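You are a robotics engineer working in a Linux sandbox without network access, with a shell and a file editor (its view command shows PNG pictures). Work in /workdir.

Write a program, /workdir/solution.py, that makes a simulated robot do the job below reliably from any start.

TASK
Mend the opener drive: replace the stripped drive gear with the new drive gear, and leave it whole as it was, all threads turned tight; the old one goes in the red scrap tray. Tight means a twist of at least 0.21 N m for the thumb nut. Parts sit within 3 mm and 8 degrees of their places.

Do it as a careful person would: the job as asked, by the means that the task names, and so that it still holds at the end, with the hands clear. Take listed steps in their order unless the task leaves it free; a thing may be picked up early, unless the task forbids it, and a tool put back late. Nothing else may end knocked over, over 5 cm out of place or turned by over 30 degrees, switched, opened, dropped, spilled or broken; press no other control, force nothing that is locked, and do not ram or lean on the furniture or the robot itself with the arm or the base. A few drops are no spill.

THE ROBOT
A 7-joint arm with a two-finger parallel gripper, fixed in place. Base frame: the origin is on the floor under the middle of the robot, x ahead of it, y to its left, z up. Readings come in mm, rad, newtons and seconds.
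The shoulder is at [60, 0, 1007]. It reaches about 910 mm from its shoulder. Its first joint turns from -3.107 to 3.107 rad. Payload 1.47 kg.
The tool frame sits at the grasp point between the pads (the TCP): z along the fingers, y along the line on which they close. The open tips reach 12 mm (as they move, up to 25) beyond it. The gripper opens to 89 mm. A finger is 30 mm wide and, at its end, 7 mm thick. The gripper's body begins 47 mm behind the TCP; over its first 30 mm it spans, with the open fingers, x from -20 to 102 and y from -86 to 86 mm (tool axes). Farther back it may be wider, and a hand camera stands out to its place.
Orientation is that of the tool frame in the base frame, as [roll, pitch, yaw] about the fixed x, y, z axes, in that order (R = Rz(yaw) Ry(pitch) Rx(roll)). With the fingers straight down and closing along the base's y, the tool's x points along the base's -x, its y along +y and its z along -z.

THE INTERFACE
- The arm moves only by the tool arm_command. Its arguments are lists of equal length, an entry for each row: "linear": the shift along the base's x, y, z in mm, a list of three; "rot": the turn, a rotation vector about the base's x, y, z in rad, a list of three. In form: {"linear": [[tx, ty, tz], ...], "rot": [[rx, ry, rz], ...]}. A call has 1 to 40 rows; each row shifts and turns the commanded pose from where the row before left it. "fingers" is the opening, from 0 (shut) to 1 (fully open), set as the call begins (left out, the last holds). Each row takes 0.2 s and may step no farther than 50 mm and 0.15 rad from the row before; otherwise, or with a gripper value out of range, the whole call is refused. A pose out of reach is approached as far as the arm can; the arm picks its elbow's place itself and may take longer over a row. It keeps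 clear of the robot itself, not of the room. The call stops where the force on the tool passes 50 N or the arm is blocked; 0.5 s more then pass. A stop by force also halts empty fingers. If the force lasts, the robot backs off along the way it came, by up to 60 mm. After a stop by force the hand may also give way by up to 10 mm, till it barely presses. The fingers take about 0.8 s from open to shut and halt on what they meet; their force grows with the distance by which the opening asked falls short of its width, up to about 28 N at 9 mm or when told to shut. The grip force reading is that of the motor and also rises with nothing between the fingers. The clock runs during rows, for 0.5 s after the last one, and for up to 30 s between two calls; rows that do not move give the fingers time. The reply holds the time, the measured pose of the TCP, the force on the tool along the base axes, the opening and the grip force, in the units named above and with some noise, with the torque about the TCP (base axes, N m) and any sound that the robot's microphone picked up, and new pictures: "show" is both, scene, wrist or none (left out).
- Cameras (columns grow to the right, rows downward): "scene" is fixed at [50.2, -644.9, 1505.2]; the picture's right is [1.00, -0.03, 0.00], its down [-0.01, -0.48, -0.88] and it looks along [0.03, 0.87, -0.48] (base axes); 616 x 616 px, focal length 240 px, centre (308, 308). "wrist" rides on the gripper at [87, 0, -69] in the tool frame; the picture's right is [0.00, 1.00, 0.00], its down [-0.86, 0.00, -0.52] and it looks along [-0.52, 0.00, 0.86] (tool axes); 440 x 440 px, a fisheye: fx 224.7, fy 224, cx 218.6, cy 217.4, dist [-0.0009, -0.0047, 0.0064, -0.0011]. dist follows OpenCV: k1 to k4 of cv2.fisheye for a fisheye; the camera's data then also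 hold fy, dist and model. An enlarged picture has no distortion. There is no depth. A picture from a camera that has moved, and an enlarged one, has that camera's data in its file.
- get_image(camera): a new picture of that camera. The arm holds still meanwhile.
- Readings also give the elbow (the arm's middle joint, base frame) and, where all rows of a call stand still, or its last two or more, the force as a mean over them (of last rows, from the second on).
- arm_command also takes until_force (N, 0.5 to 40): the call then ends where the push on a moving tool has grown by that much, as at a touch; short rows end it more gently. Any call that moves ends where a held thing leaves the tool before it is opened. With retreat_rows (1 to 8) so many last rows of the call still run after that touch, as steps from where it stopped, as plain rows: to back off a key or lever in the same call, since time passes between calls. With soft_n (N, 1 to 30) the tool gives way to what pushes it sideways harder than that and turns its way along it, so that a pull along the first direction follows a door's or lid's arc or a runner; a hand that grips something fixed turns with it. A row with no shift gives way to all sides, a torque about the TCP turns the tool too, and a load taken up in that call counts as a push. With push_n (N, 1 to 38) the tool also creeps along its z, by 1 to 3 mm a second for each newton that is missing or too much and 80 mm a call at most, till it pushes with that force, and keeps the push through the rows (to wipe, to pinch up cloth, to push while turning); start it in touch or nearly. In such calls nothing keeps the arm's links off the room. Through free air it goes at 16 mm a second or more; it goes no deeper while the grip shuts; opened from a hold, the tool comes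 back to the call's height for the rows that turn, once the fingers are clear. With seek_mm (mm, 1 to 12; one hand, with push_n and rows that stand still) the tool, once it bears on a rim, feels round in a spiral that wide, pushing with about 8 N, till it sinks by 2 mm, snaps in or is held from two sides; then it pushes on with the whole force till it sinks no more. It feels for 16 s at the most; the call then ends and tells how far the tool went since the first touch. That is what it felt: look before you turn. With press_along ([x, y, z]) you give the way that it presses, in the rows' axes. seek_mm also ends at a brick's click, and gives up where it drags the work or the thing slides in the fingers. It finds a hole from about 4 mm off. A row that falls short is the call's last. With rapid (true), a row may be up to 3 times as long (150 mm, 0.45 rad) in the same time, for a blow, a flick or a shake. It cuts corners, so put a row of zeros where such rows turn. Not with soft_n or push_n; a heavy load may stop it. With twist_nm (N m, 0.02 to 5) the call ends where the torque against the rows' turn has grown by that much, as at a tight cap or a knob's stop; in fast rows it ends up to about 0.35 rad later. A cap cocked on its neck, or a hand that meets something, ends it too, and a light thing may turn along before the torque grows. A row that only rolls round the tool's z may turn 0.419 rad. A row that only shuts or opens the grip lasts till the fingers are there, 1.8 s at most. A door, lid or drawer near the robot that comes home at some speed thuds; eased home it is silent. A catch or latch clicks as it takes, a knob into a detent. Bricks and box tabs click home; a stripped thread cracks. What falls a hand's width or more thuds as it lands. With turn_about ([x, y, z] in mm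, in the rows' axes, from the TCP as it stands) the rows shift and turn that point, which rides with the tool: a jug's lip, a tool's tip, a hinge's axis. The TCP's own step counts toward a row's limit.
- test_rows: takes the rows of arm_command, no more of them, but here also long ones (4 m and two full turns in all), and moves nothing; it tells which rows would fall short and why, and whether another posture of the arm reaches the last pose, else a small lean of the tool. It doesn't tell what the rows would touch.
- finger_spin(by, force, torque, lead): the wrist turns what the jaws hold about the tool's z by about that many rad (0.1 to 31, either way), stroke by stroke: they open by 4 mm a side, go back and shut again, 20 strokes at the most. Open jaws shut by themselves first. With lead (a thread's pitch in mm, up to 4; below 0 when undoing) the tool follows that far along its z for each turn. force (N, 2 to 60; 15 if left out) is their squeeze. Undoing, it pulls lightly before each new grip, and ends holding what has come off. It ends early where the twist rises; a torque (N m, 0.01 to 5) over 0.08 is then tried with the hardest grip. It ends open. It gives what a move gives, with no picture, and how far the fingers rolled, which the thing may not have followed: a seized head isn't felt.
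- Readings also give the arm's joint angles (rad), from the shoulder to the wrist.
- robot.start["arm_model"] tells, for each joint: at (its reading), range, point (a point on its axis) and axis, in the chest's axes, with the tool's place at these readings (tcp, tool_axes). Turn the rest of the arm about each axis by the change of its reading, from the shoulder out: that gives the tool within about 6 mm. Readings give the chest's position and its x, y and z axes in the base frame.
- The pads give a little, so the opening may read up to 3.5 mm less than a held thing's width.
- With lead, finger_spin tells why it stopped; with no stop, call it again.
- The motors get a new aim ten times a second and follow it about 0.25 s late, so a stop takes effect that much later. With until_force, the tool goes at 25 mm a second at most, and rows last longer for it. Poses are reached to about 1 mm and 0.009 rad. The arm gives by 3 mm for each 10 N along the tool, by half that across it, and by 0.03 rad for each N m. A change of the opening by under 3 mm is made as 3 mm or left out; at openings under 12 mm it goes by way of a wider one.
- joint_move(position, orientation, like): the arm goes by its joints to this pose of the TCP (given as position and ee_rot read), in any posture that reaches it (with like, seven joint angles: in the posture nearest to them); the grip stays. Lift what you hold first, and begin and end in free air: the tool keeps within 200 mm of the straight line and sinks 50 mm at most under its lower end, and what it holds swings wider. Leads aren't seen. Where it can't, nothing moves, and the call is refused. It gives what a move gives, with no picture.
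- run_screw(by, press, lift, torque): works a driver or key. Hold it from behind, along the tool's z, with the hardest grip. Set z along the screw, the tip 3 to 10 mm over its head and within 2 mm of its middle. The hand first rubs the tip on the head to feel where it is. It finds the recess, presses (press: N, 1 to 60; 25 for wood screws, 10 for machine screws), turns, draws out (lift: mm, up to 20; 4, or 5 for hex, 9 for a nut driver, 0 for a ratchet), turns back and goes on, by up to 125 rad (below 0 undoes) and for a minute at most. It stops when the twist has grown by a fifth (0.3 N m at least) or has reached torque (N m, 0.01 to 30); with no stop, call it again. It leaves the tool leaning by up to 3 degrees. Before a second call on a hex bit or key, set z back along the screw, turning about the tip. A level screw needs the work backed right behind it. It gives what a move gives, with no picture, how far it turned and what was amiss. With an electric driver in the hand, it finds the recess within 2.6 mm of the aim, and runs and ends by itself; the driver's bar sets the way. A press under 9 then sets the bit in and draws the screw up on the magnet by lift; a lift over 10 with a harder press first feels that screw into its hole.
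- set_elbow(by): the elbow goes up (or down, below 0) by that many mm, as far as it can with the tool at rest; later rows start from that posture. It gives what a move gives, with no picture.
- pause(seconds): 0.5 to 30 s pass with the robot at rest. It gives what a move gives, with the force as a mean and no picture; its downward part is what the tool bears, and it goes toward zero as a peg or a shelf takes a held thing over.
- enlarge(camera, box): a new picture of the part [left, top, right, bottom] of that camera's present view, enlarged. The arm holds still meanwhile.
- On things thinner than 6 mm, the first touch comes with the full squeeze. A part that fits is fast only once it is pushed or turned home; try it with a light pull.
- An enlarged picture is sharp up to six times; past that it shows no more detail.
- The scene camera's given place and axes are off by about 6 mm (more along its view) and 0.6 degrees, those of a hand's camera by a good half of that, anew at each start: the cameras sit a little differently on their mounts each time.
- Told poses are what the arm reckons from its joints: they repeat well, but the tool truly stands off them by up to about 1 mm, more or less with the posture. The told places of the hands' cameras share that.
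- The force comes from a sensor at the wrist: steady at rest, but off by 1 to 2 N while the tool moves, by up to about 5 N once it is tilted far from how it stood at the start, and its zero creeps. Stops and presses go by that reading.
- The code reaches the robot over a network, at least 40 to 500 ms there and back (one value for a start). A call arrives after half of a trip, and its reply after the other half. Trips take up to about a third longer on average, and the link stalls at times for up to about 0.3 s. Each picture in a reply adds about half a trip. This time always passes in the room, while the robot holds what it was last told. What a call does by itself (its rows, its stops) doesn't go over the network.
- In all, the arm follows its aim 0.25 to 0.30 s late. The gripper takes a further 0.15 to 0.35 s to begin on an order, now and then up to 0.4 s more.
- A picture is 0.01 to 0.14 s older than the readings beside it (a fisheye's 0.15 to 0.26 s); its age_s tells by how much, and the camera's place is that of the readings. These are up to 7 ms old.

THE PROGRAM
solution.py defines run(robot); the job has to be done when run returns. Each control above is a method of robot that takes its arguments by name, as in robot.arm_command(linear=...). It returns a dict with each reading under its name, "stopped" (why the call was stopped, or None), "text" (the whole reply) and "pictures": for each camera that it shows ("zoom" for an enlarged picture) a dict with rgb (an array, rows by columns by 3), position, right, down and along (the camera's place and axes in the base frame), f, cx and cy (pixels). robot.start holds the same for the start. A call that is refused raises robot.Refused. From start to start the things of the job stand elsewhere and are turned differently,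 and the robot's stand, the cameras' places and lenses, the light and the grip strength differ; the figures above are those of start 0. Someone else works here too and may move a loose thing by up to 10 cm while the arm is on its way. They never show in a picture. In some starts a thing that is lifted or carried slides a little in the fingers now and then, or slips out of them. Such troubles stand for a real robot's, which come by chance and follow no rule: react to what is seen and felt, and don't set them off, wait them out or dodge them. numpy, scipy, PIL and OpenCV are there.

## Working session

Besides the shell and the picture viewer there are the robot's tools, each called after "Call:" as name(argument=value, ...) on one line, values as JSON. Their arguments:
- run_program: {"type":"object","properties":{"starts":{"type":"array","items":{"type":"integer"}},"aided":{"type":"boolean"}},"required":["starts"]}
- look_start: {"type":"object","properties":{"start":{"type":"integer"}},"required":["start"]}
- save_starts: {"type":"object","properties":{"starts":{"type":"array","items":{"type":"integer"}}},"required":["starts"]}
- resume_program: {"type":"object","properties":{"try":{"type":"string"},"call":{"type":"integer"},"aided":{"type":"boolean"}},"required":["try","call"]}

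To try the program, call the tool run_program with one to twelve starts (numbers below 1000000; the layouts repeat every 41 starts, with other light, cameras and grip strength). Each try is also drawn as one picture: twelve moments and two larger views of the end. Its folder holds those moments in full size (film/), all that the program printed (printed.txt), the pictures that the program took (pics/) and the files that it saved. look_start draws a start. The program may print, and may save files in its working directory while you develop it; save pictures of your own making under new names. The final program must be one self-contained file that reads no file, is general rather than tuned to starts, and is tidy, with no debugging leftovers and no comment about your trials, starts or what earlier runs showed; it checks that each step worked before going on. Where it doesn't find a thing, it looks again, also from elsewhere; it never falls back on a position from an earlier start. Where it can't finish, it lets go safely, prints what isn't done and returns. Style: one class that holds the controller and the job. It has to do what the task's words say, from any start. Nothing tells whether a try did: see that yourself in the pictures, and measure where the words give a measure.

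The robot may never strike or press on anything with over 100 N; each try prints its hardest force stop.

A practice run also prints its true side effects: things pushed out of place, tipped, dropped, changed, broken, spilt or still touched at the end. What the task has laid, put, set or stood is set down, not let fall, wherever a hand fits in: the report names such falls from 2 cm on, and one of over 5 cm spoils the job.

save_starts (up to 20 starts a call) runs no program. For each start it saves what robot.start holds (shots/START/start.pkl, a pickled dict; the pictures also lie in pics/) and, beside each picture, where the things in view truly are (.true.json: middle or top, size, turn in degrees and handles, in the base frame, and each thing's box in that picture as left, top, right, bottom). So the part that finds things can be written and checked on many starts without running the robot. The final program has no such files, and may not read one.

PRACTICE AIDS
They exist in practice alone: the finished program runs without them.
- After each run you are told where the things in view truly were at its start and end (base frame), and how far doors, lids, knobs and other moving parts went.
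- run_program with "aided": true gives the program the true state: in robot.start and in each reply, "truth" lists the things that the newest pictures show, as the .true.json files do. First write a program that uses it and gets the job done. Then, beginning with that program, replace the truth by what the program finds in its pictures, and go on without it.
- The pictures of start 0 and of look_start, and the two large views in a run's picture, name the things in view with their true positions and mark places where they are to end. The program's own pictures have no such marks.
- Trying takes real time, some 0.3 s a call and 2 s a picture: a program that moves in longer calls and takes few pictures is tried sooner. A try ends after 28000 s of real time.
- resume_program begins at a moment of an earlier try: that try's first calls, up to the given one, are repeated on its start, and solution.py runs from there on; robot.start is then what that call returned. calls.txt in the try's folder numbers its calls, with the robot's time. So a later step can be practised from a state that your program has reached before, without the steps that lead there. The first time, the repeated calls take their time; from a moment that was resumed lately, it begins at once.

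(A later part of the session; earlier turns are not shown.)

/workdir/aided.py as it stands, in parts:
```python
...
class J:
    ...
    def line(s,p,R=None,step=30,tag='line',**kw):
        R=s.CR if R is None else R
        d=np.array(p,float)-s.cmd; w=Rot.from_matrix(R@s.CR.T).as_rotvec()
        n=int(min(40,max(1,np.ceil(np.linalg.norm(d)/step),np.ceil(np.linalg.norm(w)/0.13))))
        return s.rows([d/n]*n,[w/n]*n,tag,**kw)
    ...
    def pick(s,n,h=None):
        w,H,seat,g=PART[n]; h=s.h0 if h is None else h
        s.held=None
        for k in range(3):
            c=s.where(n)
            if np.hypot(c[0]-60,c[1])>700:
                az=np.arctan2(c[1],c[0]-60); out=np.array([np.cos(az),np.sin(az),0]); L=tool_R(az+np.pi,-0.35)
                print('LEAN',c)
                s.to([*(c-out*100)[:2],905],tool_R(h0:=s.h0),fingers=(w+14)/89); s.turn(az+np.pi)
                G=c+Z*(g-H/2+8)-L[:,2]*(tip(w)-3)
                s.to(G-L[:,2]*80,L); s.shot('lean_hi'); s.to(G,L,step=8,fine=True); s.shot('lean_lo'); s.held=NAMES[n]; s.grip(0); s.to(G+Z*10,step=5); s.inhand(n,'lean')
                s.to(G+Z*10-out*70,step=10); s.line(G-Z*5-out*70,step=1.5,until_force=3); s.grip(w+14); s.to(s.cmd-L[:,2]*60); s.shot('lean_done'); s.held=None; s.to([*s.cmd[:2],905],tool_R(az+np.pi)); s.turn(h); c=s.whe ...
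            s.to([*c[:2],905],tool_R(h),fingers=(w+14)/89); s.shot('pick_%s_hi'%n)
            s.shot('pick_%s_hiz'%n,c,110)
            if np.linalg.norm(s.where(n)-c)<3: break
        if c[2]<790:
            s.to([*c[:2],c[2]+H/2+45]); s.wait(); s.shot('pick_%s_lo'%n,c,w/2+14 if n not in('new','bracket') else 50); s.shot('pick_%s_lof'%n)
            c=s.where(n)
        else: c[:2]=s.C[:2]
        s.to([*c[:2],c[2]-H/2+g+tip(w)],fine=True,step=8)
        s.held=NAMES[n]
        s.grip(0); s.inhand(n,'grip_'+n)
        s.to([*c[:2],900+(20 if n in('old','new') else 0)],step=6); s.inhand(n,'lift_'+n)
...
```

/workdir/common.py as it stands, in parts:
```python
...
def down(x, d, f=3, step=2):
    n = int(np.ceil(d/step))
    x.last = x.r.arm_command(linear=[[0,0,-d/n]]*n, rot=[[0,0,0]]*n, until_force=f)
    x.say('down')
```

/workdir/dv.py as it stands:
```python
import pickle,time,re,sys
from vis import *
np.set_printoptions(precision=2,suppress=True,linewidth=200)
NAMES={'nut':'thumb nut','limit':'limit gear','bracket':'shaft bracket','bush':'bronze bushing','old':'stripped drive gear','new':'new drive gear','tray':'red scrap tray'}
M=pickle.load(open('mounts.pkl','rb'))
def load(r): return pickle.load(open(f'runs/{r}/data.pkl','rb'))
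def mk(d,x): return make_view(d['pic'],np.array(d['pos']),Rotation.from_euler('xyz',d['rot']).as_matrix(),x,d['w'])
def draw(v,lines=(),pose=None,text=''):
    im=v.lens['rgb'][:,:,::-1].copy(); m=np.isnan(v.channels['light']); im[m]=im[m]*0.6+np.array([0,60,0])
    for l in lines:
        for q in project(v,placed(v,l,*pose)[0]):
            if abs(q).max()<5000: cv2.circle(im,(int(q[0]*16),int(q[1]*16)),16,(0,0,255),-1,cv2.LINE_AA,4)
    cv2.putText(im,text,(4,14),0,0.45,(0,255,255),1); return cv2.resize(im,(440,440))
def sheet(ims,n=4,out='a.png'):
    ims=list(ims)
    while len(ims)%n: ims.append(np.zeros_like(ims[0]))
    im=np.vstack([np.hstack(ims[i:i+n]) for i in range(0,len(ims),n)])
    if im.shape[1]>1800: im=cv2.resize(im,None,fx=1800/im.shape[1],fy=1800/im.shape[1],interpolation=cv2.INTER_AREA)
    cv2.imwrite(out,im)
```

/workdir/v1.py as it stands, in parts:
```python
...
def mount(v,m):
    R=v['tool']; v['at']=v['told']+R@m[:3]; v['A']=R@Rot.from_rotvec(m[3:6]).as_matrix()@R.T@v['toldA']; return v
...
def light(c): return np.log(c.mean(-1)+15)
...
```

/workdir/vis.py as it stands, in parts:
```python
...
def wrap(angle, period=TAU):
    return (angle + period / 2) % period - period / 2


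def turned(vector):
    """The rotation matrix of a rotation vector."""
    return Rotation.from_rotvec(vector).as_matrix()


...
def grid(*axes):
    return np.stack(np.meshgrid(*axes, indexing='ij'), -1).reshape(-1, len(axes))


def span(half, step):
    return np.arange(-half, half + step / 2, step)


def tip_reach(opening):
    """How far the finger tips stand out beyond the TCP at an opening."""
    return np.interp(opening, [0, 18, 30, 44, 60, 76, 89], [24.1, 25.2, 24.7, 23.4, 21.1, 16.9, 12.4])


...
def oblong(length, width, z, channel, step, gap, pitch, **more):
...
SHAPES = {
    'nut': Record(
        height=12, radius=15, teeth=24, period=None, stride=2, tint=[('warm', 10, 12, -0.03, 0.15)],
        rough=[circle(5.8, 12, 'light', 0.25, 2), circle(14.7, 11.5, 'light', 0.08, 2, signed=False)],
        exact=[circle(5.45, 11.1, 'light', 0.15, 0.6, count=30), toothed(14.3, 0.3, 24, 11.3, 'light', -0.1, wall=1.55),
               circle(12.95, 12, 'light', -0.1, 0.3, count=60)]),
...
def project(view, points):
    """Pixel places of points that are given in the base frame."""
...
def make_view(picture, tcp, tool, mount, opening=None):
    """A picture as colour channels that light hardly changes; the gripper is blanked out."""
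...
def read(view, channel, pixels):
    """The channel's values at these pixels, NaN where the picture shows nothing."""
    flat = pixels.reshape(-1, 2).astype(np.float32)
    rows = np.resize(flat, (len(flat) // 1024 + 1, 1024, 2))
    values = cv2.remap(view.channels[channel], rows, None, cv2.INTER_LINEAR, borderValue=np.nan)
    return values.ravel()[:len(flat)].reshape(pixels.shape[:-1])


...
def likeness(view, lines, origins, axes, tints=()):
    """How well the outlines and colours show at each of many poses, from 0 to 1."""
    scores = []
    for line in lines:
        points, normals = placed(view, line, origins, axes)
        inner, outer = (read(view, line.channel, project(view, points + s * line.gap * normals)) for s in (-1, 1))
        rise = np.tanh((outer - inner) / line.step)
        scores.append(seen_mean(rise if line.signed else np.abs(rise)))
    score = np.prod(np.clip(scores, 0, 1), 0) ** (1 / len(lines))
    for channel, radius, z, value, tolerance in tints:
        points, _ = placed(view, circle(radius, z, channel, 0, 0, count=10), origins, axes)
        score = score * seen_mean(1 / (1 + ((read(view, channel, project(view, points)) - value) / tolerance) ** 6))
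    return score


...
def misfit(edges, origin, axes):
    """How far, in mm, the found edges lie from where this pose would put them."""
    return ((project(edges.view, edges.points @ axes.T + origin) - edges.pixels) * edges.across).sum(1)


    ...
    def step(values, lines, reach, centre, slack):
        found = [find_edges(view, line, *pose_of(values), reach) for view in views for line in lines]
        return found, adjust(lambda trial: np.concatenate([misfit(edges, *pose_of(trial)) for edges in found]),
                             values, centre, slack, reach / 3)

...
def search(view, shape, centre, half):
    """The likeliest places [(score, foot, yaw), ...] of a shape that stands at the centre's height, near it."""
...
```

View /workdir/a.png

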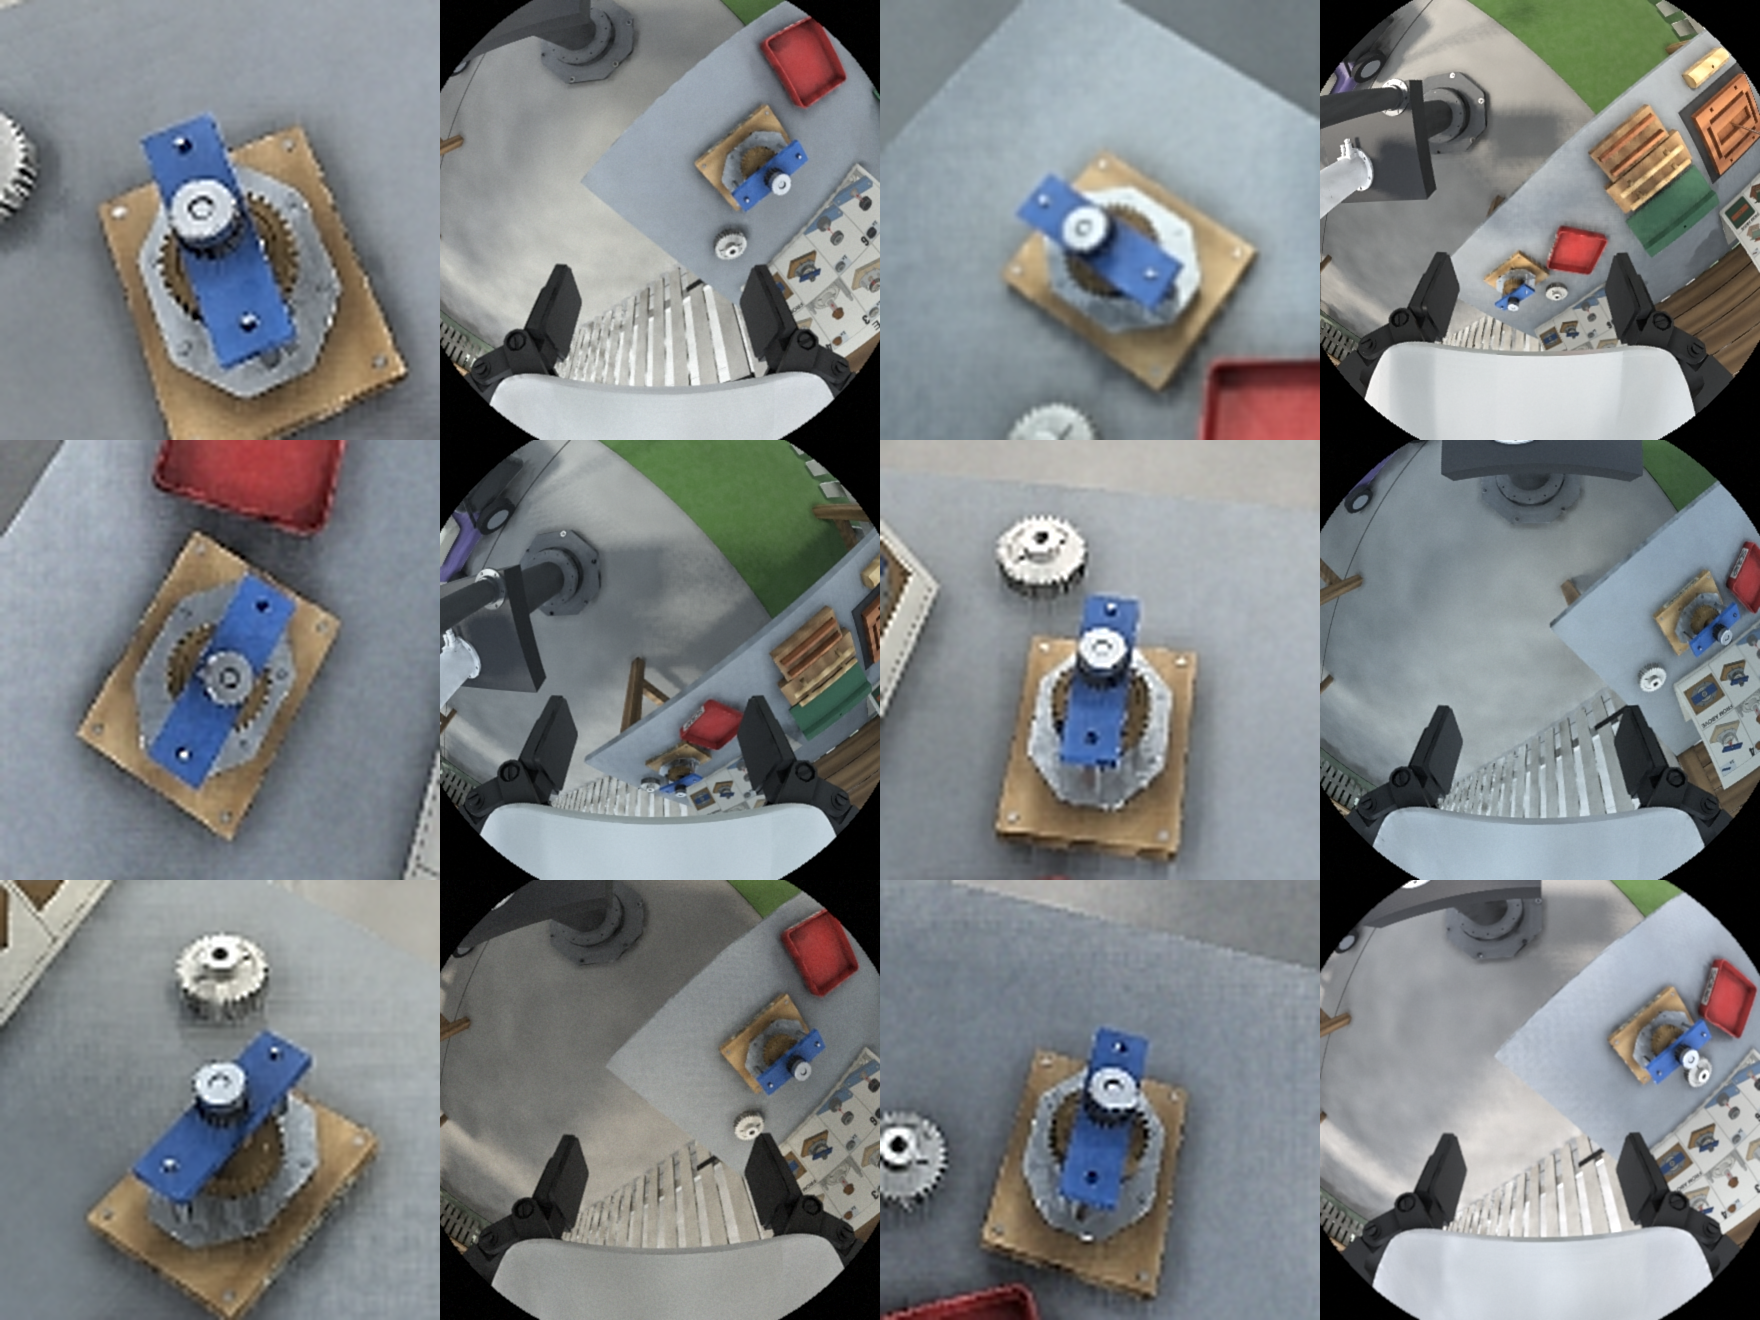

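```bash
cd /workdir; grep -h -o "\[['\"].*out of reach.*" runs/01[678]*/printed.txt | cut -c1-420 | sort | uniq -c | sort -rn | head -4; grep -h MOVED runs/018*/printed.txt | cut -c1-170; grep -h "^tight" runs/018_start3/printed.txt | head -12 | cut -c1-170; python - <<'EOF'
from dv import *
S=pickle.load(open('shots/0/start.pkl','rb')); print(S['arm_model']); print([k for k in S])
for r in M:
    T=load(r)[-1]['truth']; print(r,[(k[:6],T[k]['yaw'],T[k]['foot_top_z']) for k in T if k in list(NAMES.values())[:4]+['new drive gear']])
import json
for s in list(range(31))+list(range(41,61)):
    S=pickle.load(open(f'shots/{s}/start.pkl','rb'))
    J=json.load(open(f'shots/{s}/pics/000_scene.true.json')); J=J if isinstance(J,list) else J.get('things',J)
    b=[t for t in J if t['name']=='shaft bracket'][0]; out=[]
    for cam in('scene','wrist'):
        v=make_view(S['pictures'][cam],np.array(S['position']),Rotation.from_euler('xyz',S['ee_rot']).as_matrix(),np.zeros(6),S['grip_width'] if cam=='wrist' else None)
        t0=time.time(); P=search(v,SHAPES['bracket'],np.array([200,0,825.]),750)
        out.append(' '.join('%.2f(%d,%d)'%(p[0],np.linalg.norm((p[1]-b['centre'])[:2]),np.degrees(wrap(p[2]-np.radians(b['yaw']),np.pi))) for p in P[:2]).ljust(32)+'%.1fs'%(time.time()-t0))
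    print(s,*out)
EOF
```

```text
      2 ['out of reach, approached as far as the arm can: row 2 (row 2: the arm is stretched; short by 21.0 mm and 0.0 rad)']
      1 ['out of reach, approached as far as the arm can: row 7 (row 7: the arm is stretched; short by 8.0 mm and 0.0 rad)']
      1 ['out of reach, approached as far as the arm can: row 6 (row 6: the arm is stretched; short by 23.0 mm and 0.0 rad)']
      1 ['out of reach, approached as far as the arm can: row 2 (row 2: the arm is stretched; short by 9.0 mm and 0.0 rad)']
!!MOVED lean_done bronze bushing [591.0, 343.0, 747.0] -45.0 -> [587.0, 330.0, 747.0] -30.0 0 time 420.7
tight t 551.0 p [416.2, 360.3, 879.4] r [3.141, -0.003, 0.49] F [0.5, -0.1, -0.3] T [0.07, 0.11, 0.28] w 28.8 ff 28.1 q7 0.339  
tight t 552.2 p [416.1, 360.3, 879.4] r [3.142, -0.004, 0.466] F [1.0, 0.1, -0.4] T [0.01, 0.08, 0.2] w 28.8 ff 28.2 q7 0.363  
tight t 553.4 p [416.1, 360.3, 879.4] r [-3.141, -0.003, 0.431] F [0.6, 0.0, -0.3] T [-0.01, 0.11, 0.23] w 29.1 ff 28.0 q7 0.396  
tight t 554.6 p [416.0, 360.3, 879.4] r [3.142, -0.004, 0.409] F [0.4, -0.2, -0.1] T [-0.04, 0.03, 0.35] w 29.1 ff 28.0 q7 0.419  
tight t 555.8 p [416.0, 360.3, 879.4] r [-3.142, -0.003, 0.379] F [0.9, -0.5, -0.2] T [-0.03, 0.09, 0.37] w 29.1 ff 28.5 q7 0.449  
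tight t 557.0 p [416.0, 360.3, 879.3] r [-3.142, -0.004, 0.349] F [0.7, -0.6, -0.5] T [0.04, 0.03, 0.31] w 29.1 ff 27.5 q7 0.478  
tight t 558.2 p [415.9, 360.3, 879.3] r [-3.142, -0.003, 0.314] F [0.6, 0.0, -0.5] T [0.01, 0.12, 0.35] w 29.6 ff 27.5 q7 0.513  
tight t 559.4 p [415.9, 360.4, 879.3] r [3.142, -0.003, 0.283] F [0.5, -0.1, -0.5] T [0.08, 0.12, 0.27] w 29.6 ff 28.4 q7 0.543  
tight t 560.6 p [415.8, 360.4, 879.3] r [-3.141, -0.003, 0.255] F [0.6, 0.0, -0.5] T [-0.02, 0.09, 0.35] w 29.6 ff 27.6 q7 0.571  
tight t 561.8 p [415.9, 360.4, 879.3] r [3.142, -0.002, 0.227] F [-1.2, 1.8, -0.4] T [0.16, 0.13, 0.24] w 29.6 ff 27.9 q7 0.595  
tight t 563.0 p [416.0, 360.4, 879.3] r [-3.14, -0.002, 0.197] F [0.0, 0.9, -0.5] T [-0.05, 0.05, 0.32] w 30.1 ff 27.8 q7 0.625  
tight t 564.1 p [415.9, 360.4, 879.3] r [-3.14, -0.001, 0.163] F [0.2, -0.1, 0.0] T [-0.02, 0.02, 0.15] w 30.1 ff 28.0 q7 0.658  
{'at': [0.80198, -0.11222, 0.01012, 1.78425, 0.00105, 1.46992, -2.32914], 'range': [[-3.05433, 3.05433], [-2.02458, 2.05949], [-3.05433, 3.05433], [-0.05236, 3.15905], [-3.05433, 3.05433], [-1.65806, 3.10669], [-3.05433, 3.05433]], 'point': [[60.0, 0.0, 0.0], [60.0, 0.0, 0.0], [37.2, -23.6, 291.2], [73.1, 14.3, 297.0], [312.9, 267.3, 339.5], [312.9, 267.3, 339.5], [365.2, 322.4, 242.5]], 'axis': [[0.0, 0.0, 1.0], [-0.7188, 0.6952, 0.0], [-0.0779, -0.0805, 0.9937], [-0.7257, 0.688, -0.0011], [0.6846, 0.7219, -0.101], [-0.7256, 0.6881, 0.0], [-0.0001, -0.0002, -1.0]], 'slides': [False, False, False, False, False, False, False], 'tcp': [365.1, 322.4, 92.7], 'tool_axes': [[-1.0, 0.0004, 0.0001], [0.0004, 1.0, -0.0002], [-0.0001, -0.0002, -1.0]]}
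['stopped', 'text', 'time_s', 'position', 'ee_rot', 'force', 'torque', 'grip_width', 'finger_force', 'joint angles', 'elbow', 'chest position', 'chest axes', 'pictures', 'arm_model']
018_start0 [('new dr', 134.0, [786.0, 822.0]), ('shaft ', -46.0, [825.0, 835.0]), ('limit ', -50.0, [836.0, 852.0]), ('thumb ', -175.0, [852.0, 864.0]), ('bronze', -45.0, [822.0, 836.0])]
018_start2 [('new dr', -130.0, [740.0, 776.0]), ('shaft ', -45.0, [825.0, 835.0]), ('limit ', -45.0, [836.0, 852.0]), ('thumb ', -17.0, [876.0, 891.0])]
018_start3 [('new dr', -47.0, [786.0, 822.0]), ('shaft ', -46.0, [825.0, 835.0]), ('limit ', -51.0, [836.0, 852.0]), ('thumb ', 35.0, [852.0, 864.0]), ('bronze', -45.0, [822.0, 836.0])]
018_start4 [('new dr', -47.0, [786.0, 822.0]), ('shaft ', -45.0, [825.0, 835.0]), ('limit ', -51.0, [836.0, 852.0]), ('thumb ', -6.0, [852.0, 864.0]), ('bronze', -45.0, [822.0, 836.0])]
018_start5 [('new dr', 134.0, [786.0, 822.0]), ('shaft ', -45.0, [825.0, 835.0]), ('limit ', -18.0, [836.0, 852.0]), ('thumb ', -6.0, [852.0, 864.0]), ('bronze', -45.0, [822.0, 836.0])]
018_start6 [('new dr', -47.0, [786.0, 822.0]), ('shaft ', -45.0, [825.0, 835.0]), ('limit ', -51.0, [836.0, 852.0]), ('thumb ', -174.0, [852.0, 864.0]), ('bronze', -30.0, [822.0, 836.0])]
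0 0.52(29,-3) 0.22(90,-26)        0.2s 0.54(4,-3) 0.14(61,-8)          0.1s
1 0.57(8,1) 0.22(57,41)           0.6s 0.62(4,1) 0.14(65,18)           0.1s
2 0.60(13,2) 0.35(52,2)           0.1s 0.60(50,62)                     0.0s
3 0.64(25,2) 0.26(53,2)           0.4s 0.58(3,-3) 0.19(191,8)          0.2s
4 0.42(1454,-77) 0.37(30,-3)      0.3s 0.53(6,2) 0.21(60,13)           0.1s
5 0.55(9,-3) 0.52(1253,-77)       0.6s 0.60(38,-3) 0.59(27,8)          0.1s
6 0.54(20,2) 0.10(130,-60)        0.1s 0.59(7,-3) 0.19(67,8)           0.1s
7 0.61(38,2) 0.56(26,2)           0.1s 0.60(50,45) 0.09(188,-43)       0.0s
8 0.54(32,-8) 0.50(34,-3)         1.9s 0.25(696,-14) 0.09(695,-14)     0.2s
9 0.66(1086,-83) 0.55(31,-3)      1.0s 0.56(8,2) 0.17(70,2)            0.1s
10 0.71(1179,-83) 0.61(1247,-77)   0.9s 0.67(3,2) 0.37(158,-20)         0.1s
11 0.63(1229,-77) 0.36(28,-3)      0.2s 0.57(4,-3) 0.18(65,8)           0.2s
12 0.79(1457,-71) 0.67(10,-3)      1.3s 0.59(4,2) 0.16(68,-14)          0.1s
13 0.55(16,2) 0.46(996,-71)        1.0s 0.60(26,-8) 0.10(683,-20)       0.0s
14 0.52(21,2) 0.44(45,2)           0.9s 0.61(5,2) 0.21(64,-26)          0.1s
15 0.64(26,7) 0.26(50,1)           0.2s 0.86(4,-4) 0.12(114,-55)        0.0s
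16 0.73(1323,-66) 0.69(12,2)       1.0s 0.62(2,2) 0.16(63,8)            0.1s
17 0.60(21,-3) 0.32(44,-3)         0.4s 0.61(54,36)                     0.0s
18 0.58(18,1) 0.34(50,-4)          0.1s 0.56(2,1) 0.16(70,7)            0.0s
19 0.58(28,2) 0.53(39,-3)          0.7s 0.58(7,-3) 0.18(71,8)           0.1s
20 0.53(24,1) 0.28(47,-4)          0.1s 0.60(15,7)                      0.0s
21 0.51(15,7) 0.27(66,24)          0.1s 0.59(49,64) 0.03(339,87)        0.0s
22 0.60(19,2) 0.35(1185,-89)       0.7s 0.64(33,-3) 0.50(32,2)          0.2s
23 0.66(31,2) 0.59(34,2)           0.1s 0.16(725,-14) 0.04(733,-3)      0.1s
24 0.57(18,7) 0.25(54,1)           0.1s                                 0.0s
25 0.51(61,2) 0.22(117,-49)        0.1s 0.58(5,-3) 0.23(61,2)           0.1s
26 0.60(37,2) 0.29(45,2)           0.4s 0.65(5,2) 0.26(68,2)            0.2s
27 0.56(34,2) 0.46(33,-3)          1.1s 0.60(5,-3) 0.19(68,8)           0.1s
28 0.59(31,-3) 0.57(34,-3)         0.5s 0.48(7,-3) 0.17(65,2)           0.0s
29 0.51(15,2) 0.24(49,-3)          0.5s 0.56(1,2) 0.15(66,2)            0.1s
30 0.62(24,-3) 0.35(43,2)          0.0s 0.55(31,-3) 0.54(33,8)          0.0s
41 0.61(24,2) 0.50(1022,-3)        1.6s 0.10(187,-14) 0.02(254,-8)      0.0s
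42 0.68(0,-4) 0.23(68,24)          2.1s 0.67(4,1) 0.20(64,-4)           1.3s
43 0.52(29,-3) 0.45(38,-3)         0.7s 0.68(26,2)                      0.1s
44 0.54(23,-3) 0.26(45,2)          0.3s 0.57(29,2) 0.50(37,-3)          0.1s
45 0.60(23,-3) 0.23(66,-8)         0.3s 0.57(2,2) 0.22(63,-14)          0.2s
46 0.64(29,2) 0.38(38,-3)          0.5s 0.64(5,2) 0.34(66,-20)          0.1s
47 0.52(10,-3) 0.27(1253,2)        0.3s 0.63(24,2) 0.51(41,-3)          0.1s
48 0.61(13,2) 0.42(987,-71)        0.8s 0.50(8,-3) 0.16(70,-8)          0.1s
49 0.71(1141,-66) 0.61(17,2)       1.0s 0.54(25,-3) 0.52(39,2)          0.1s
50 0.58(21,2) 0.54(45,2)           1.1s 0.57(4,2) 0.27(63,-26)          0.1s
51 0.58(29,-3) 0.54(40,2)          0.8s 0.58(7,2) 0.26(71,8)            0.1s
52 0.61(31,-3) 0.55(33,-3)         2.9s 0.89(7,-3) 0.23(67,-14)         0.2s
53 0.55(16,-3) 0.21(53,31)         0.1s 0.55(10,-3) 0.13(76,-8)         0.1s
54 0.78(1016,-71) 0.72(1080,-71)   3.4s 0.58(51,62)                     0.1s
55 0.66(950,-89) 0.64(1018,-83)    1.7s                                 0.1s
56 0.67(27,7) 0.32(46,1)           0.5s 0.67(4,1) 0.14(64,-21)          0.1s
57 0.60(1181,-71) 0.53(1247,-71)   1.1s 0.64(61,42)                     0.1s
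58 0.63(21,2) 0.37(43,2)           0.5s 0.62(5,2) 0.13(63,-60)          0.1s
59 0.68(50,-4) 0.24(31,1)          0.2s 0.64(18,-4) 0.32(50,1)          0.6s
60 0.60(31,2) 0.57(34,2)           0.6s 0.64(17,2) 0.12(176,8)          0.1s
```

```bash
cd /workdir; cat > t10.py <<'EOF'
from dv import *
r='018_start3'; D=load(r); x=M[r]; zb=x[8]-95.5; R=turned(Z*x[9]); C=np.array([x[6],x[7],zb])
V={d['tag']:mk(d,x) for d in D if d['tag'] in('cal3','cal4','cal0','cal5','cal6','cal8','ov0z','bare','pick_old_hiz')}
# board
for h in range(8,24,2):
    out=[]
    for L,W in((160,120),(156,116),(164,124),(160,110),(150,120)):
        l=oblong(L,W,h,'warm',-0.15,1,4,wall=h); out.append(np.mean([likeness(v,[l],C,R) for v in V.values()]))
    print(h,np.array(out))
ims=[]
for tag in('cal3','cal4','bare'):
  for h in (12,43):
    v=V[tag]; G=grid(span(90,0.4),span(90,0.4),[h]); q=project(v,G@R.T+C).reshape(451,451,2).astype(np.float32)
    im=cv2.remap(v.lens['rgb'][:,:,::-1].copy(),q,None,cv2.INTER_LINEAR)[:440,:440].copy()
    for k in range(-80,81,20): p=int(225+k/0.4); cv2.line(im,(p,220),(p,230),(0,0,255)); cv2.line(im,(220,p),(230,p),(0,0,255))
    cv2.putText(im,f'{tag} {h}',(4,14),0,0.5,(0,255,255)); ims.append(im)
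# plate height by photo-consistency round its screws
for h in range(14,48,2):
    G=grid(span(45,0.7),np.r_[np.arange(36,52,.7),-np.arange(36,52,.7)],[h])@R.T+C
    a=[read(V[t],'light',project(V[t],G)) for t in('cal3','cal0','cal8','ov0z')]; k=np.isfinite(a).all(0); print(h,np.corrcoef(np.array(a)[:,k])[0,1:])
sheet(ims,3)
EOF
python t10.py
```

```text
8 [0.11 0.04 0.37 0.   0.07]
10 [0.16 0.04 0.46 0.01 0.1 ]
12 [0.28 0.04 0.51 0.02 0.18]
14 [0.43 0.05 0.51 0.05 0.28]
16 [0.57 0.08 0.41 0.1  0.35]
18 [0.65 0.17 0.22 0.15 0.38]
20 [0.61 0.34 0.11 0.15 0.38]
22 [0.48 0.47 0.07 0.1  0.34]
14 [ 0.58  0.07 -0.01]
16 [0.6  0.07 0.01]
18 [0.63 0.08 0.04]
20 [0.66 0.13 0.09]
22 [0.69 0.19 0.15]
24 [0.72 0.25 0.23]
26 [0.76 0.32 0.32]
28 [0.79 0.4  0.4 ]
30 [0.82 0.47 0.49]
32 [0.86 0.53 0.56]
34 [0.89 0.6  0.63]
36 [0.91 0.65 0.66]
38 [0.93 0.68 0.67]
40 [0.93 0.66 0.64]
42 [0.91 0.62 0.6 ]
44 [0.9  0.57 0.55]
46 [0.88 0.5  0.49]
```

View /workdir/a.png

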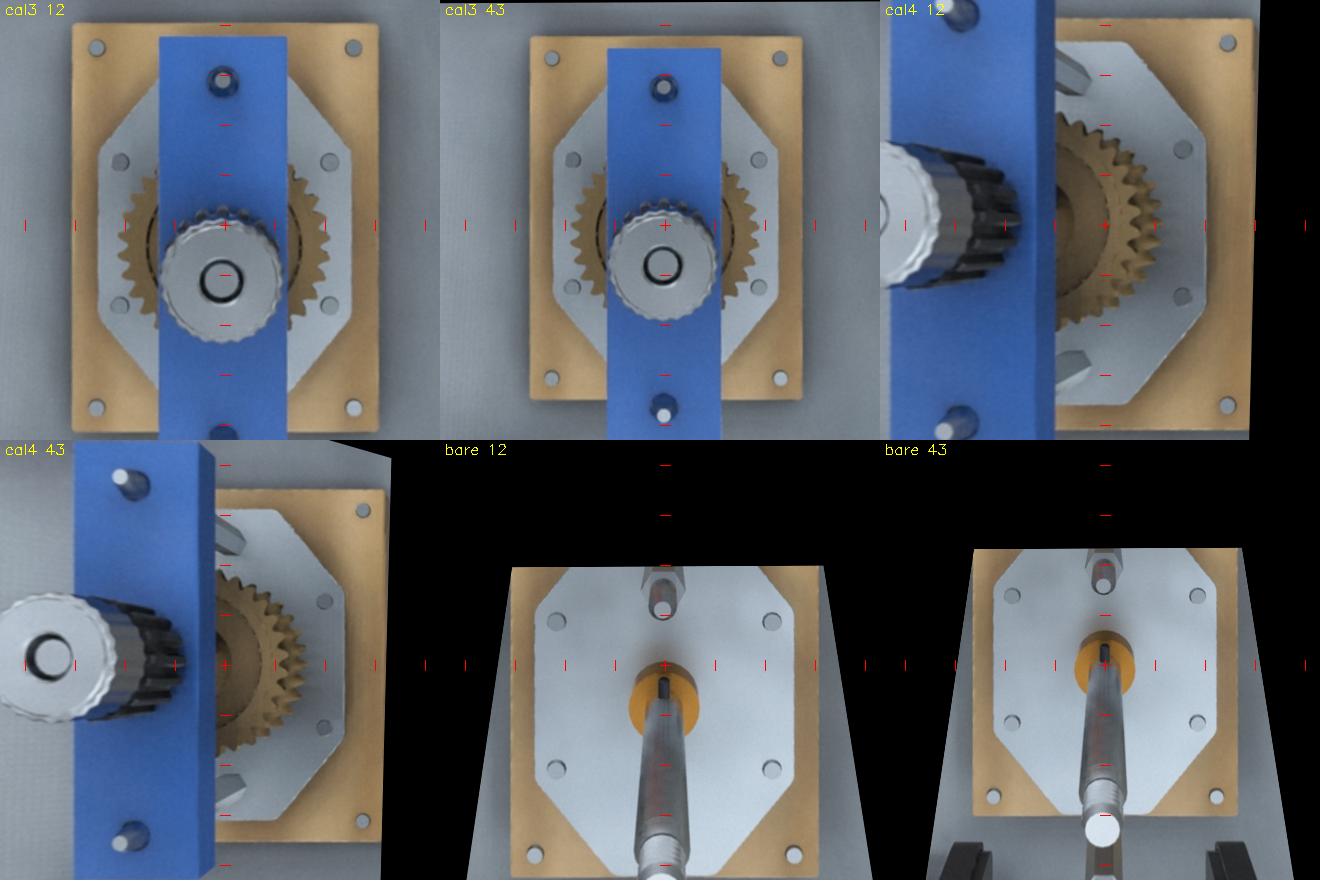

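```bash
cd /workdir; cat > main.py <<'EOF'
"""Mends the opener drive: takes the stack off the shaft, puts the stripped gear in the scrap tray,
builds the stack up again on the new gear and turns the thumb nut tight.

Lengths are in mm, angles in rad, forces in N and twists in N m. The drive's frame has its origin on
the bench under the shaft, u along the bracket and v away from the robot. The tool's heading is the
bearing in which its camera looks. A thing's foot is the middle of its underside.
"""
from types import SimpleNamespace as Record

import cv2
import numpy as np
from scipy.spatial.transform import Rotation

X, Y, Z = np.eye(3)
TAU = 2 * np.pi

# The arm and the gripper.
SHOULDER = np.array([60.0, 0.0, 1007.0])
ARM_LENGTH, HAND_LENGTH, WRIST_OFFSET = 643.0, 247.0, 76.0
FULL_OPENING = 89.0
FINGER_PLAY = 12.0      # how much wider than a part the jaws open
WRIST_SWING = 2.0       # how far the last joint is turned to either side in a stroke
FINGERS_DOWN = np.diag([-1.0, 1.0, -1.0])

# The drive; heights count from the bench.
BENCH_HEIGHT = 740.0    # for the first look only; it is measured afterwards
BRACKET_TOP, SHAFT_TIP, CLEAR_HEIGHT, SURVEY_HEIGHT = 95.5, 122.8, 136.0, 265.0
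TRAY_FLOOR = 4.0
THREAD_PITCH, THREAD_LENGTH = 1.5, 9.4
TWIST_AIM, TWIST_ENOUGH = 0.30, 0.24


# ---------------------------------------------------------------- geometry

def wrap(angle, period=TAU):
    return (angle + period / 2) % period - period / 2


def turned(vector):
    """The rotation matrix of a rotation vector (or of many)."""
    return Rotation.from_rotvec(vector).as_matrix()


def turn_between(start, end):
    return Rotation.from_matrix(end @ start.T).as_rotvec()


def level(bearing):
    """The level unit vector at a bearing (or at many)."""
    return np.stack([np.cos(bearing), np.sin(bearing), np.zeros_like(bearing)], -1)


def bearing_of(vector):
    return np.arctan2(vector[1], vector[0])


def tilt_of(axes):
    return np.arccos(min(axes[2, 2], 1.0))


def span(half, step):
    return np.arange(-half, half + step / 2, step)


def grid(*axes):
    return np.stack(np.meshgrid(*axes, indexing='ij'), -1).reshape(-1, len(axes))


def tool_axes(heading, pitch=0.0, roll=0.0):
    """The tool pointing down; pitch leans the fingers toward the heading."""
    return Rotation.from_euler('ZYX', [heading, -pitch, roll]).as_matrix() @ FINGERS_DOWN


def tip_reach(opening):
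    """How far the finger tips stand out beyond the TCP at an opening."""
    return np.interp(opening, [0, 18, 30, 44, 60, 76, 89], [24.1, 25.2, 24.7, 23.4, 21.1, 16.9, 12.4])


def in_reach(tcp, tool):
    """Whether the arm reaches this pose (or these places of the TCP)."""
    arm = tcp - HAND_LENGTH * tool[:, 2] - SHOULDER
    along = arm @ tool[:, 2]
    return np.hypot(np.sqrt((arm ** 2).sum(-1) - along ** 2) - WRIST_OFFSET, along) < ARM_LENGTH


def wrist_angle(tcp, heading):
    """About where the last joint stands at this place (or these places) and heading."""
    return wrap(np.arctan2(tcp[..., 1] - SHOULDER[1], tcp[..., 0] - SHOULDER[0]) - heading - TAU / 2)


def hand_clearance(tcps, tool, opening, obstacles):
    """For each place of the TCP, how far the gripper and its camera stay from the obstacles' points."""
    x, y, z = np.moveaxis((obstacles - tcps[:, None]) @ tool, -1, 0)
    y, jaw, tip = np.abs(y), opening / 2, tip_reach(opening)
    blocks = [(-15, 15, jaw - FINGER_PLAY / 2, jaw + 7, tip), (-15, 15, jaw, jaw + 14, tip - 10),
              (-16, 16, jaw, jaw + 30, -12), (-20, 20, jaw, jaw + 42, -30), (-35, 102, -80, 80, -47)]
    return np.min([np.max([back - x, x - front, inner - y, y - outer, z - end], 0).min(1)
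                   for back, front, inner, outer, end in blocks], 0)


# ---------------------------------------------------------------- shapes
# An outline is a row of edge points with outward normals, in its thing's frame. It shows in a colour
# channel as a step of about the given size (outside less inside), read gap mm to either side of it.
# Where a wall under it faces the camera, the edge that shows is the foot of that wall.

def outline(points, normals, channel, step, gap, wall=0.0, signed=True):
    return Record(points=points, normals=normals, channel=channel, step=step, gap=gap, wall=wall, signed=signed)


def ring(radius, z, count=12):
    return level((np.arange(count) + 0.5) * TAU / count) * radius + Z * z


def circle(radius, z, channel, step, gap, count=24, x=0.0, **more):
    return outline(ring(radius, z, count) + X * x, ring(1, 0, count), channel, step, gap, **more)


def toothed(radius, depth, teeth, z, channel, step, **more):
    angle = np.arange(4 * teeth) * TAU / (4 * teeth)
    normals = level(angle) + level(angle + TAU / 4) * (np.sin(teeth * angle) * depth * teeth / radius)[:, None]
    points = level(angle) * (radius + depth * np.cos(teeth * angle))[:, None] + Z * z
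    return outline(points, normals / np.linalg.norm(normals, axis=1, keepdims=True), channel, step, 0.45, **more)


def oblong(length, width, z, channel, step, gap, pitch, **more):
    sides = ((X, length, width), (-X, length, width), (Y, width, length), (-Y, width, length))
    points, normals = zip(*[(normal * out / 2 + np.cross(Z, normal) * s + Z * z, normal) for normal, out, along in sides
                            for s in span(pitch * ((along / 2 - 4) // pitch), pitch)])
    return outline(np.array(points), np.array(normals), channel, step, gap, **more)


def slab(length, width, z, pitch=8):
    """Points that cover a level rectangle."""
    return grid(*[np.linspace(-side / 2, side / 2, int(side / pitch) + 2) for side in (length, width)], [z])


def drive_gear(label, rim, tints):
    return Record(
        label=label, height=36, radius=34, width=28, tips=24, seat=46.5, teeth=32, period=TAU / 2, stride=2.5,
        body=np.vstack([ring(34, 22, 32), ring(22, 22, 16), ring(14, 36), [Z * 36]]), tints=tints,
        rough=[circle(6.75, 36, 'light', 0.3, 2.5), circle(6.75, 36, 'light', 0.3, 1.5), rim],
        exact=[circle(6.7, 36.2, 'light', 0.15, 0.6, 60), toothed(32.45, -1.67, 32, 22, 'light', -0.1)])


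# Each part: its size, the width at which it is gripped, the finger tips' height over its foot, its seat on
# the drive, the turn after which it looks the same, the step of a search for it, points on its upper side,
# its colours (channel, points, value, tolerance), and outlines for finding it and for measuring it.
BRACKET_ARMS = grid((-40, -30, 30, 40), (-9, 9), [0])
SHAPES = {
    'nut': Record(
        label='thumb nut', height=12, radius=15, width=30, tips=2, seat=112.5, teeth=24, period=TAU / 24, stride=2,
        body=np.vstack([ring(15, 12, 16), [Z * 12]]), tints=[('warm', ring(10, 12), -0.03, 0.17)],
        rough=[circle(5.8, 12, 'light', 0.25, 2), circle(14.7, 11.5, 'light', 0.08, 2, signed=False)],
        exact=[circle(5.45, 11.1, 'light', 0.15, 0.6, 30), toothed(14.3, 0.3, 24, 11.3, 'light', -0.1, wall=1.55),
               circle(12.95, 12, 'light', -0.1, 0.3, 60)]),
    'limit': Record(
        label='limit gear', height=16, radius=16, width=32, tips=2.5, seat=96.5, teeth=16, period=TAU / 16, stride=2,
        body=np.vstack([ring(16, 16, 16), [Z * 16]]), tints=[('warm', ring(10, 16), -0.03, 0.17)],
        rough=[circle(7, 16, 'light', 0.1, 2.5), circle(14.8, 16, 'light', 0.4, 3, wall=16)],
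        exact=[circle(6.72, 15.6, 'light', 0.08, 0.6, 60), toothed(14.4, 1.23, 16, 15.6, 'light', 0.1, signed=False)]),
    'bracket': Record(
        label='shaft bracket', height=10, radius=65, width=36, tips=1.5, seat=85.5, teeth=0, period=TAU / 2, stride=4,
        body=slab(126, 36, 10), tints=[('warm', BRACKET_ARMS + Z * 10, -0.45, 0.28)],
        rough=[oblong(126, 36, 10, 'warm', 0.2, 6, 9, wall=10), oblong(126, 36, 10, 'warm', 0.2, 3, 9, wall=10)],
        exact=[oblong(126, 36, 10, 'warm', 0.1, 0.8, 2, wall=10), circle(11.75, 10, 'light', 0.1, 0.6, 40, signed=False),
               circle(4.25, 10, 'light', 0.1, 0.6, x=-50, signed=False), circle(4.25, 10, 'light', 0.1, 0.6, x=50, signed=False)]),
    'bush': Record(
        label='bronze bushing', height=14, radius=14, width=22, tips=4.3, seat=82.5, teeth=0, period=TAU / 16, stride=1.5,
        body=np.vstack([ring(14, 3, 16), ring(11, 14)]),
        tints=[('warm', ring(8.4, 14), 0.55, 0.27), ('red', ring(8.4, 14), 0.2, 0.17)],
        rough=[circle(6.75, 14, 'light', 0.2, 1.6), circle(10.3, 14, 'light', 0.1, 1.6, signed=False)],
        exact=[circle(6.75, 14, 'light', 0.15, 0.6, 60), circle(9.9, 14, 'light', -0.1, 0.5, 60)]),
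    'old': drive_gear('stripped drive gear', circle(32, 22, 'red', 0.06, 4.5, signed=False),
                      [('warm', ring(27, 22), 0.36, 0.22), ('red', ring(27, 22), 0.1, 0.13)]),
    'new': drive_gear('new drive gear', circle(32, 22, 'light', -0.1, 4.5), [('warm', ring(27, 22), 0.0, 0.17)]),
    'tray': Record(
        label='scrap tray', height=30, radius=90, teeth=0, period=TAU / 4, stride=5,
        body=np.vstack([oblong(side, side, 30, None, 0, 0, 6).points for side in (130, 122)] + [slab(110, 110, TRAY_FLOOR, 14)]),
        tints=[('red', ring(52, TRAY_FLOOR), 0.55, 0.3)],
        rough=[oblong(130, 130, 30, 'red', -0.2, 9, 14, wall=30), oblong(130, 130, 30, 'red', -0.2, 5, 14, wall=30)]),
}
STACK = ('nut', 'limit', 'bracket', 'bush', 'old')
DRIVE = Record(
    height=BRACKET_TOP, radius=100, period=TAU / 2, stride=4, tints=[('warm', BRACKET_ARMS + Z * BRACKET_TOP, -0.45, 0.28)],
    body=np.vstack([slab(160, 120, 18, 10), slab(126, 92, 40, 12), ring(6, SHAFT_TIP, 6)]
                   + [ring(7, 85, 6) + X * u for u in (-50, 50)] + [[[u, 0, 102]] for u in (-50, 50)]),
    rough=[oblong(126, 36, BRACKET_TOP, 'warm', 0.2, 6, 9, wall=10), oblong(160, 120, 18, 'warm', -0.15, 8, 14, wall=18)],
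    exact=[oblong(125.9, 35.9, BRACKET_TOP, 'warm', 0.1, 0.8, 2, wall=10), circle(4.1, SHAFT_TIP, 'light', -0.25, 0.6, 72)])


# ---------------------------------------------------------------- pictures

def project(view, points):
    """The pixels at which points of the base frame show."""
    x, y, z = np.moveaxis((points - view.eye) @ view.axes, -1, 0)
    lens = view.lens
    if lens.get('model') == 'fisheye':
        r = np.hypot(x, y) + 1e-9
        t = np.arctan2(r, z)
        scale = t * np.polyval([*lens['dist'][::-1], 1], t * t) / r
    else:
        scale = 1 / np.maximum(z, 1e-3)
    return np.stack([lens['cx'] + lens['f'] * scale * x, lens['cy'] + lens.get('fy', lens['f']) * scale * y], -1)


def remount(view, mount):
    """Corrects the told place of a camera by a shift and a turn in the tool's axes."""
    lens = view.lens
    view.eye = lens['position'] + view.tool @ mount[:3]
    view.axes = turned(view.tool @ mount[3:]) @ np.array([lens['right'], lens['down'], lens['along']]).T
    return view


def make_view(picture, tcp, tool, mount, opening=None):
    """A picture as three channels whose steps hardly depend on the light. Given the opening, the gripper
    is blanked out."""
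    view = remount(Record(lens=picture, tcp=tcp, tool=tool), mount)
    rgb = cv2.GaussianBlur(picture['rgb'].astype(np.float32), (0, 0), 0.8)
    if opening is not None:
        mask = np.zeros(rgb.shape[:2], np.uint8)
        jaw, tip = opening / 2 + 1, tip_reach(opening)
        finger = [(jaw, tip), (jaw + 9, tip), (jaw + 22, -10), (72, -36), (jaw, -47)]
        solids = [np.array([(x, side * y, z) for x in (-15, 16) for y, z in finger]) for side in (-1, 1)]
        for corners in solids + [grid((-25, 35), span(100, 25), (-44, -75))]:
            cv2.fillConvexPoly(mask, cv2.convexHull(project(view, corners @ tool.T + tcp).astype(np.int32)), 1)
        if picture.get('model') == 'fisheye':
            rows, columns = np.indices(mask.shape)
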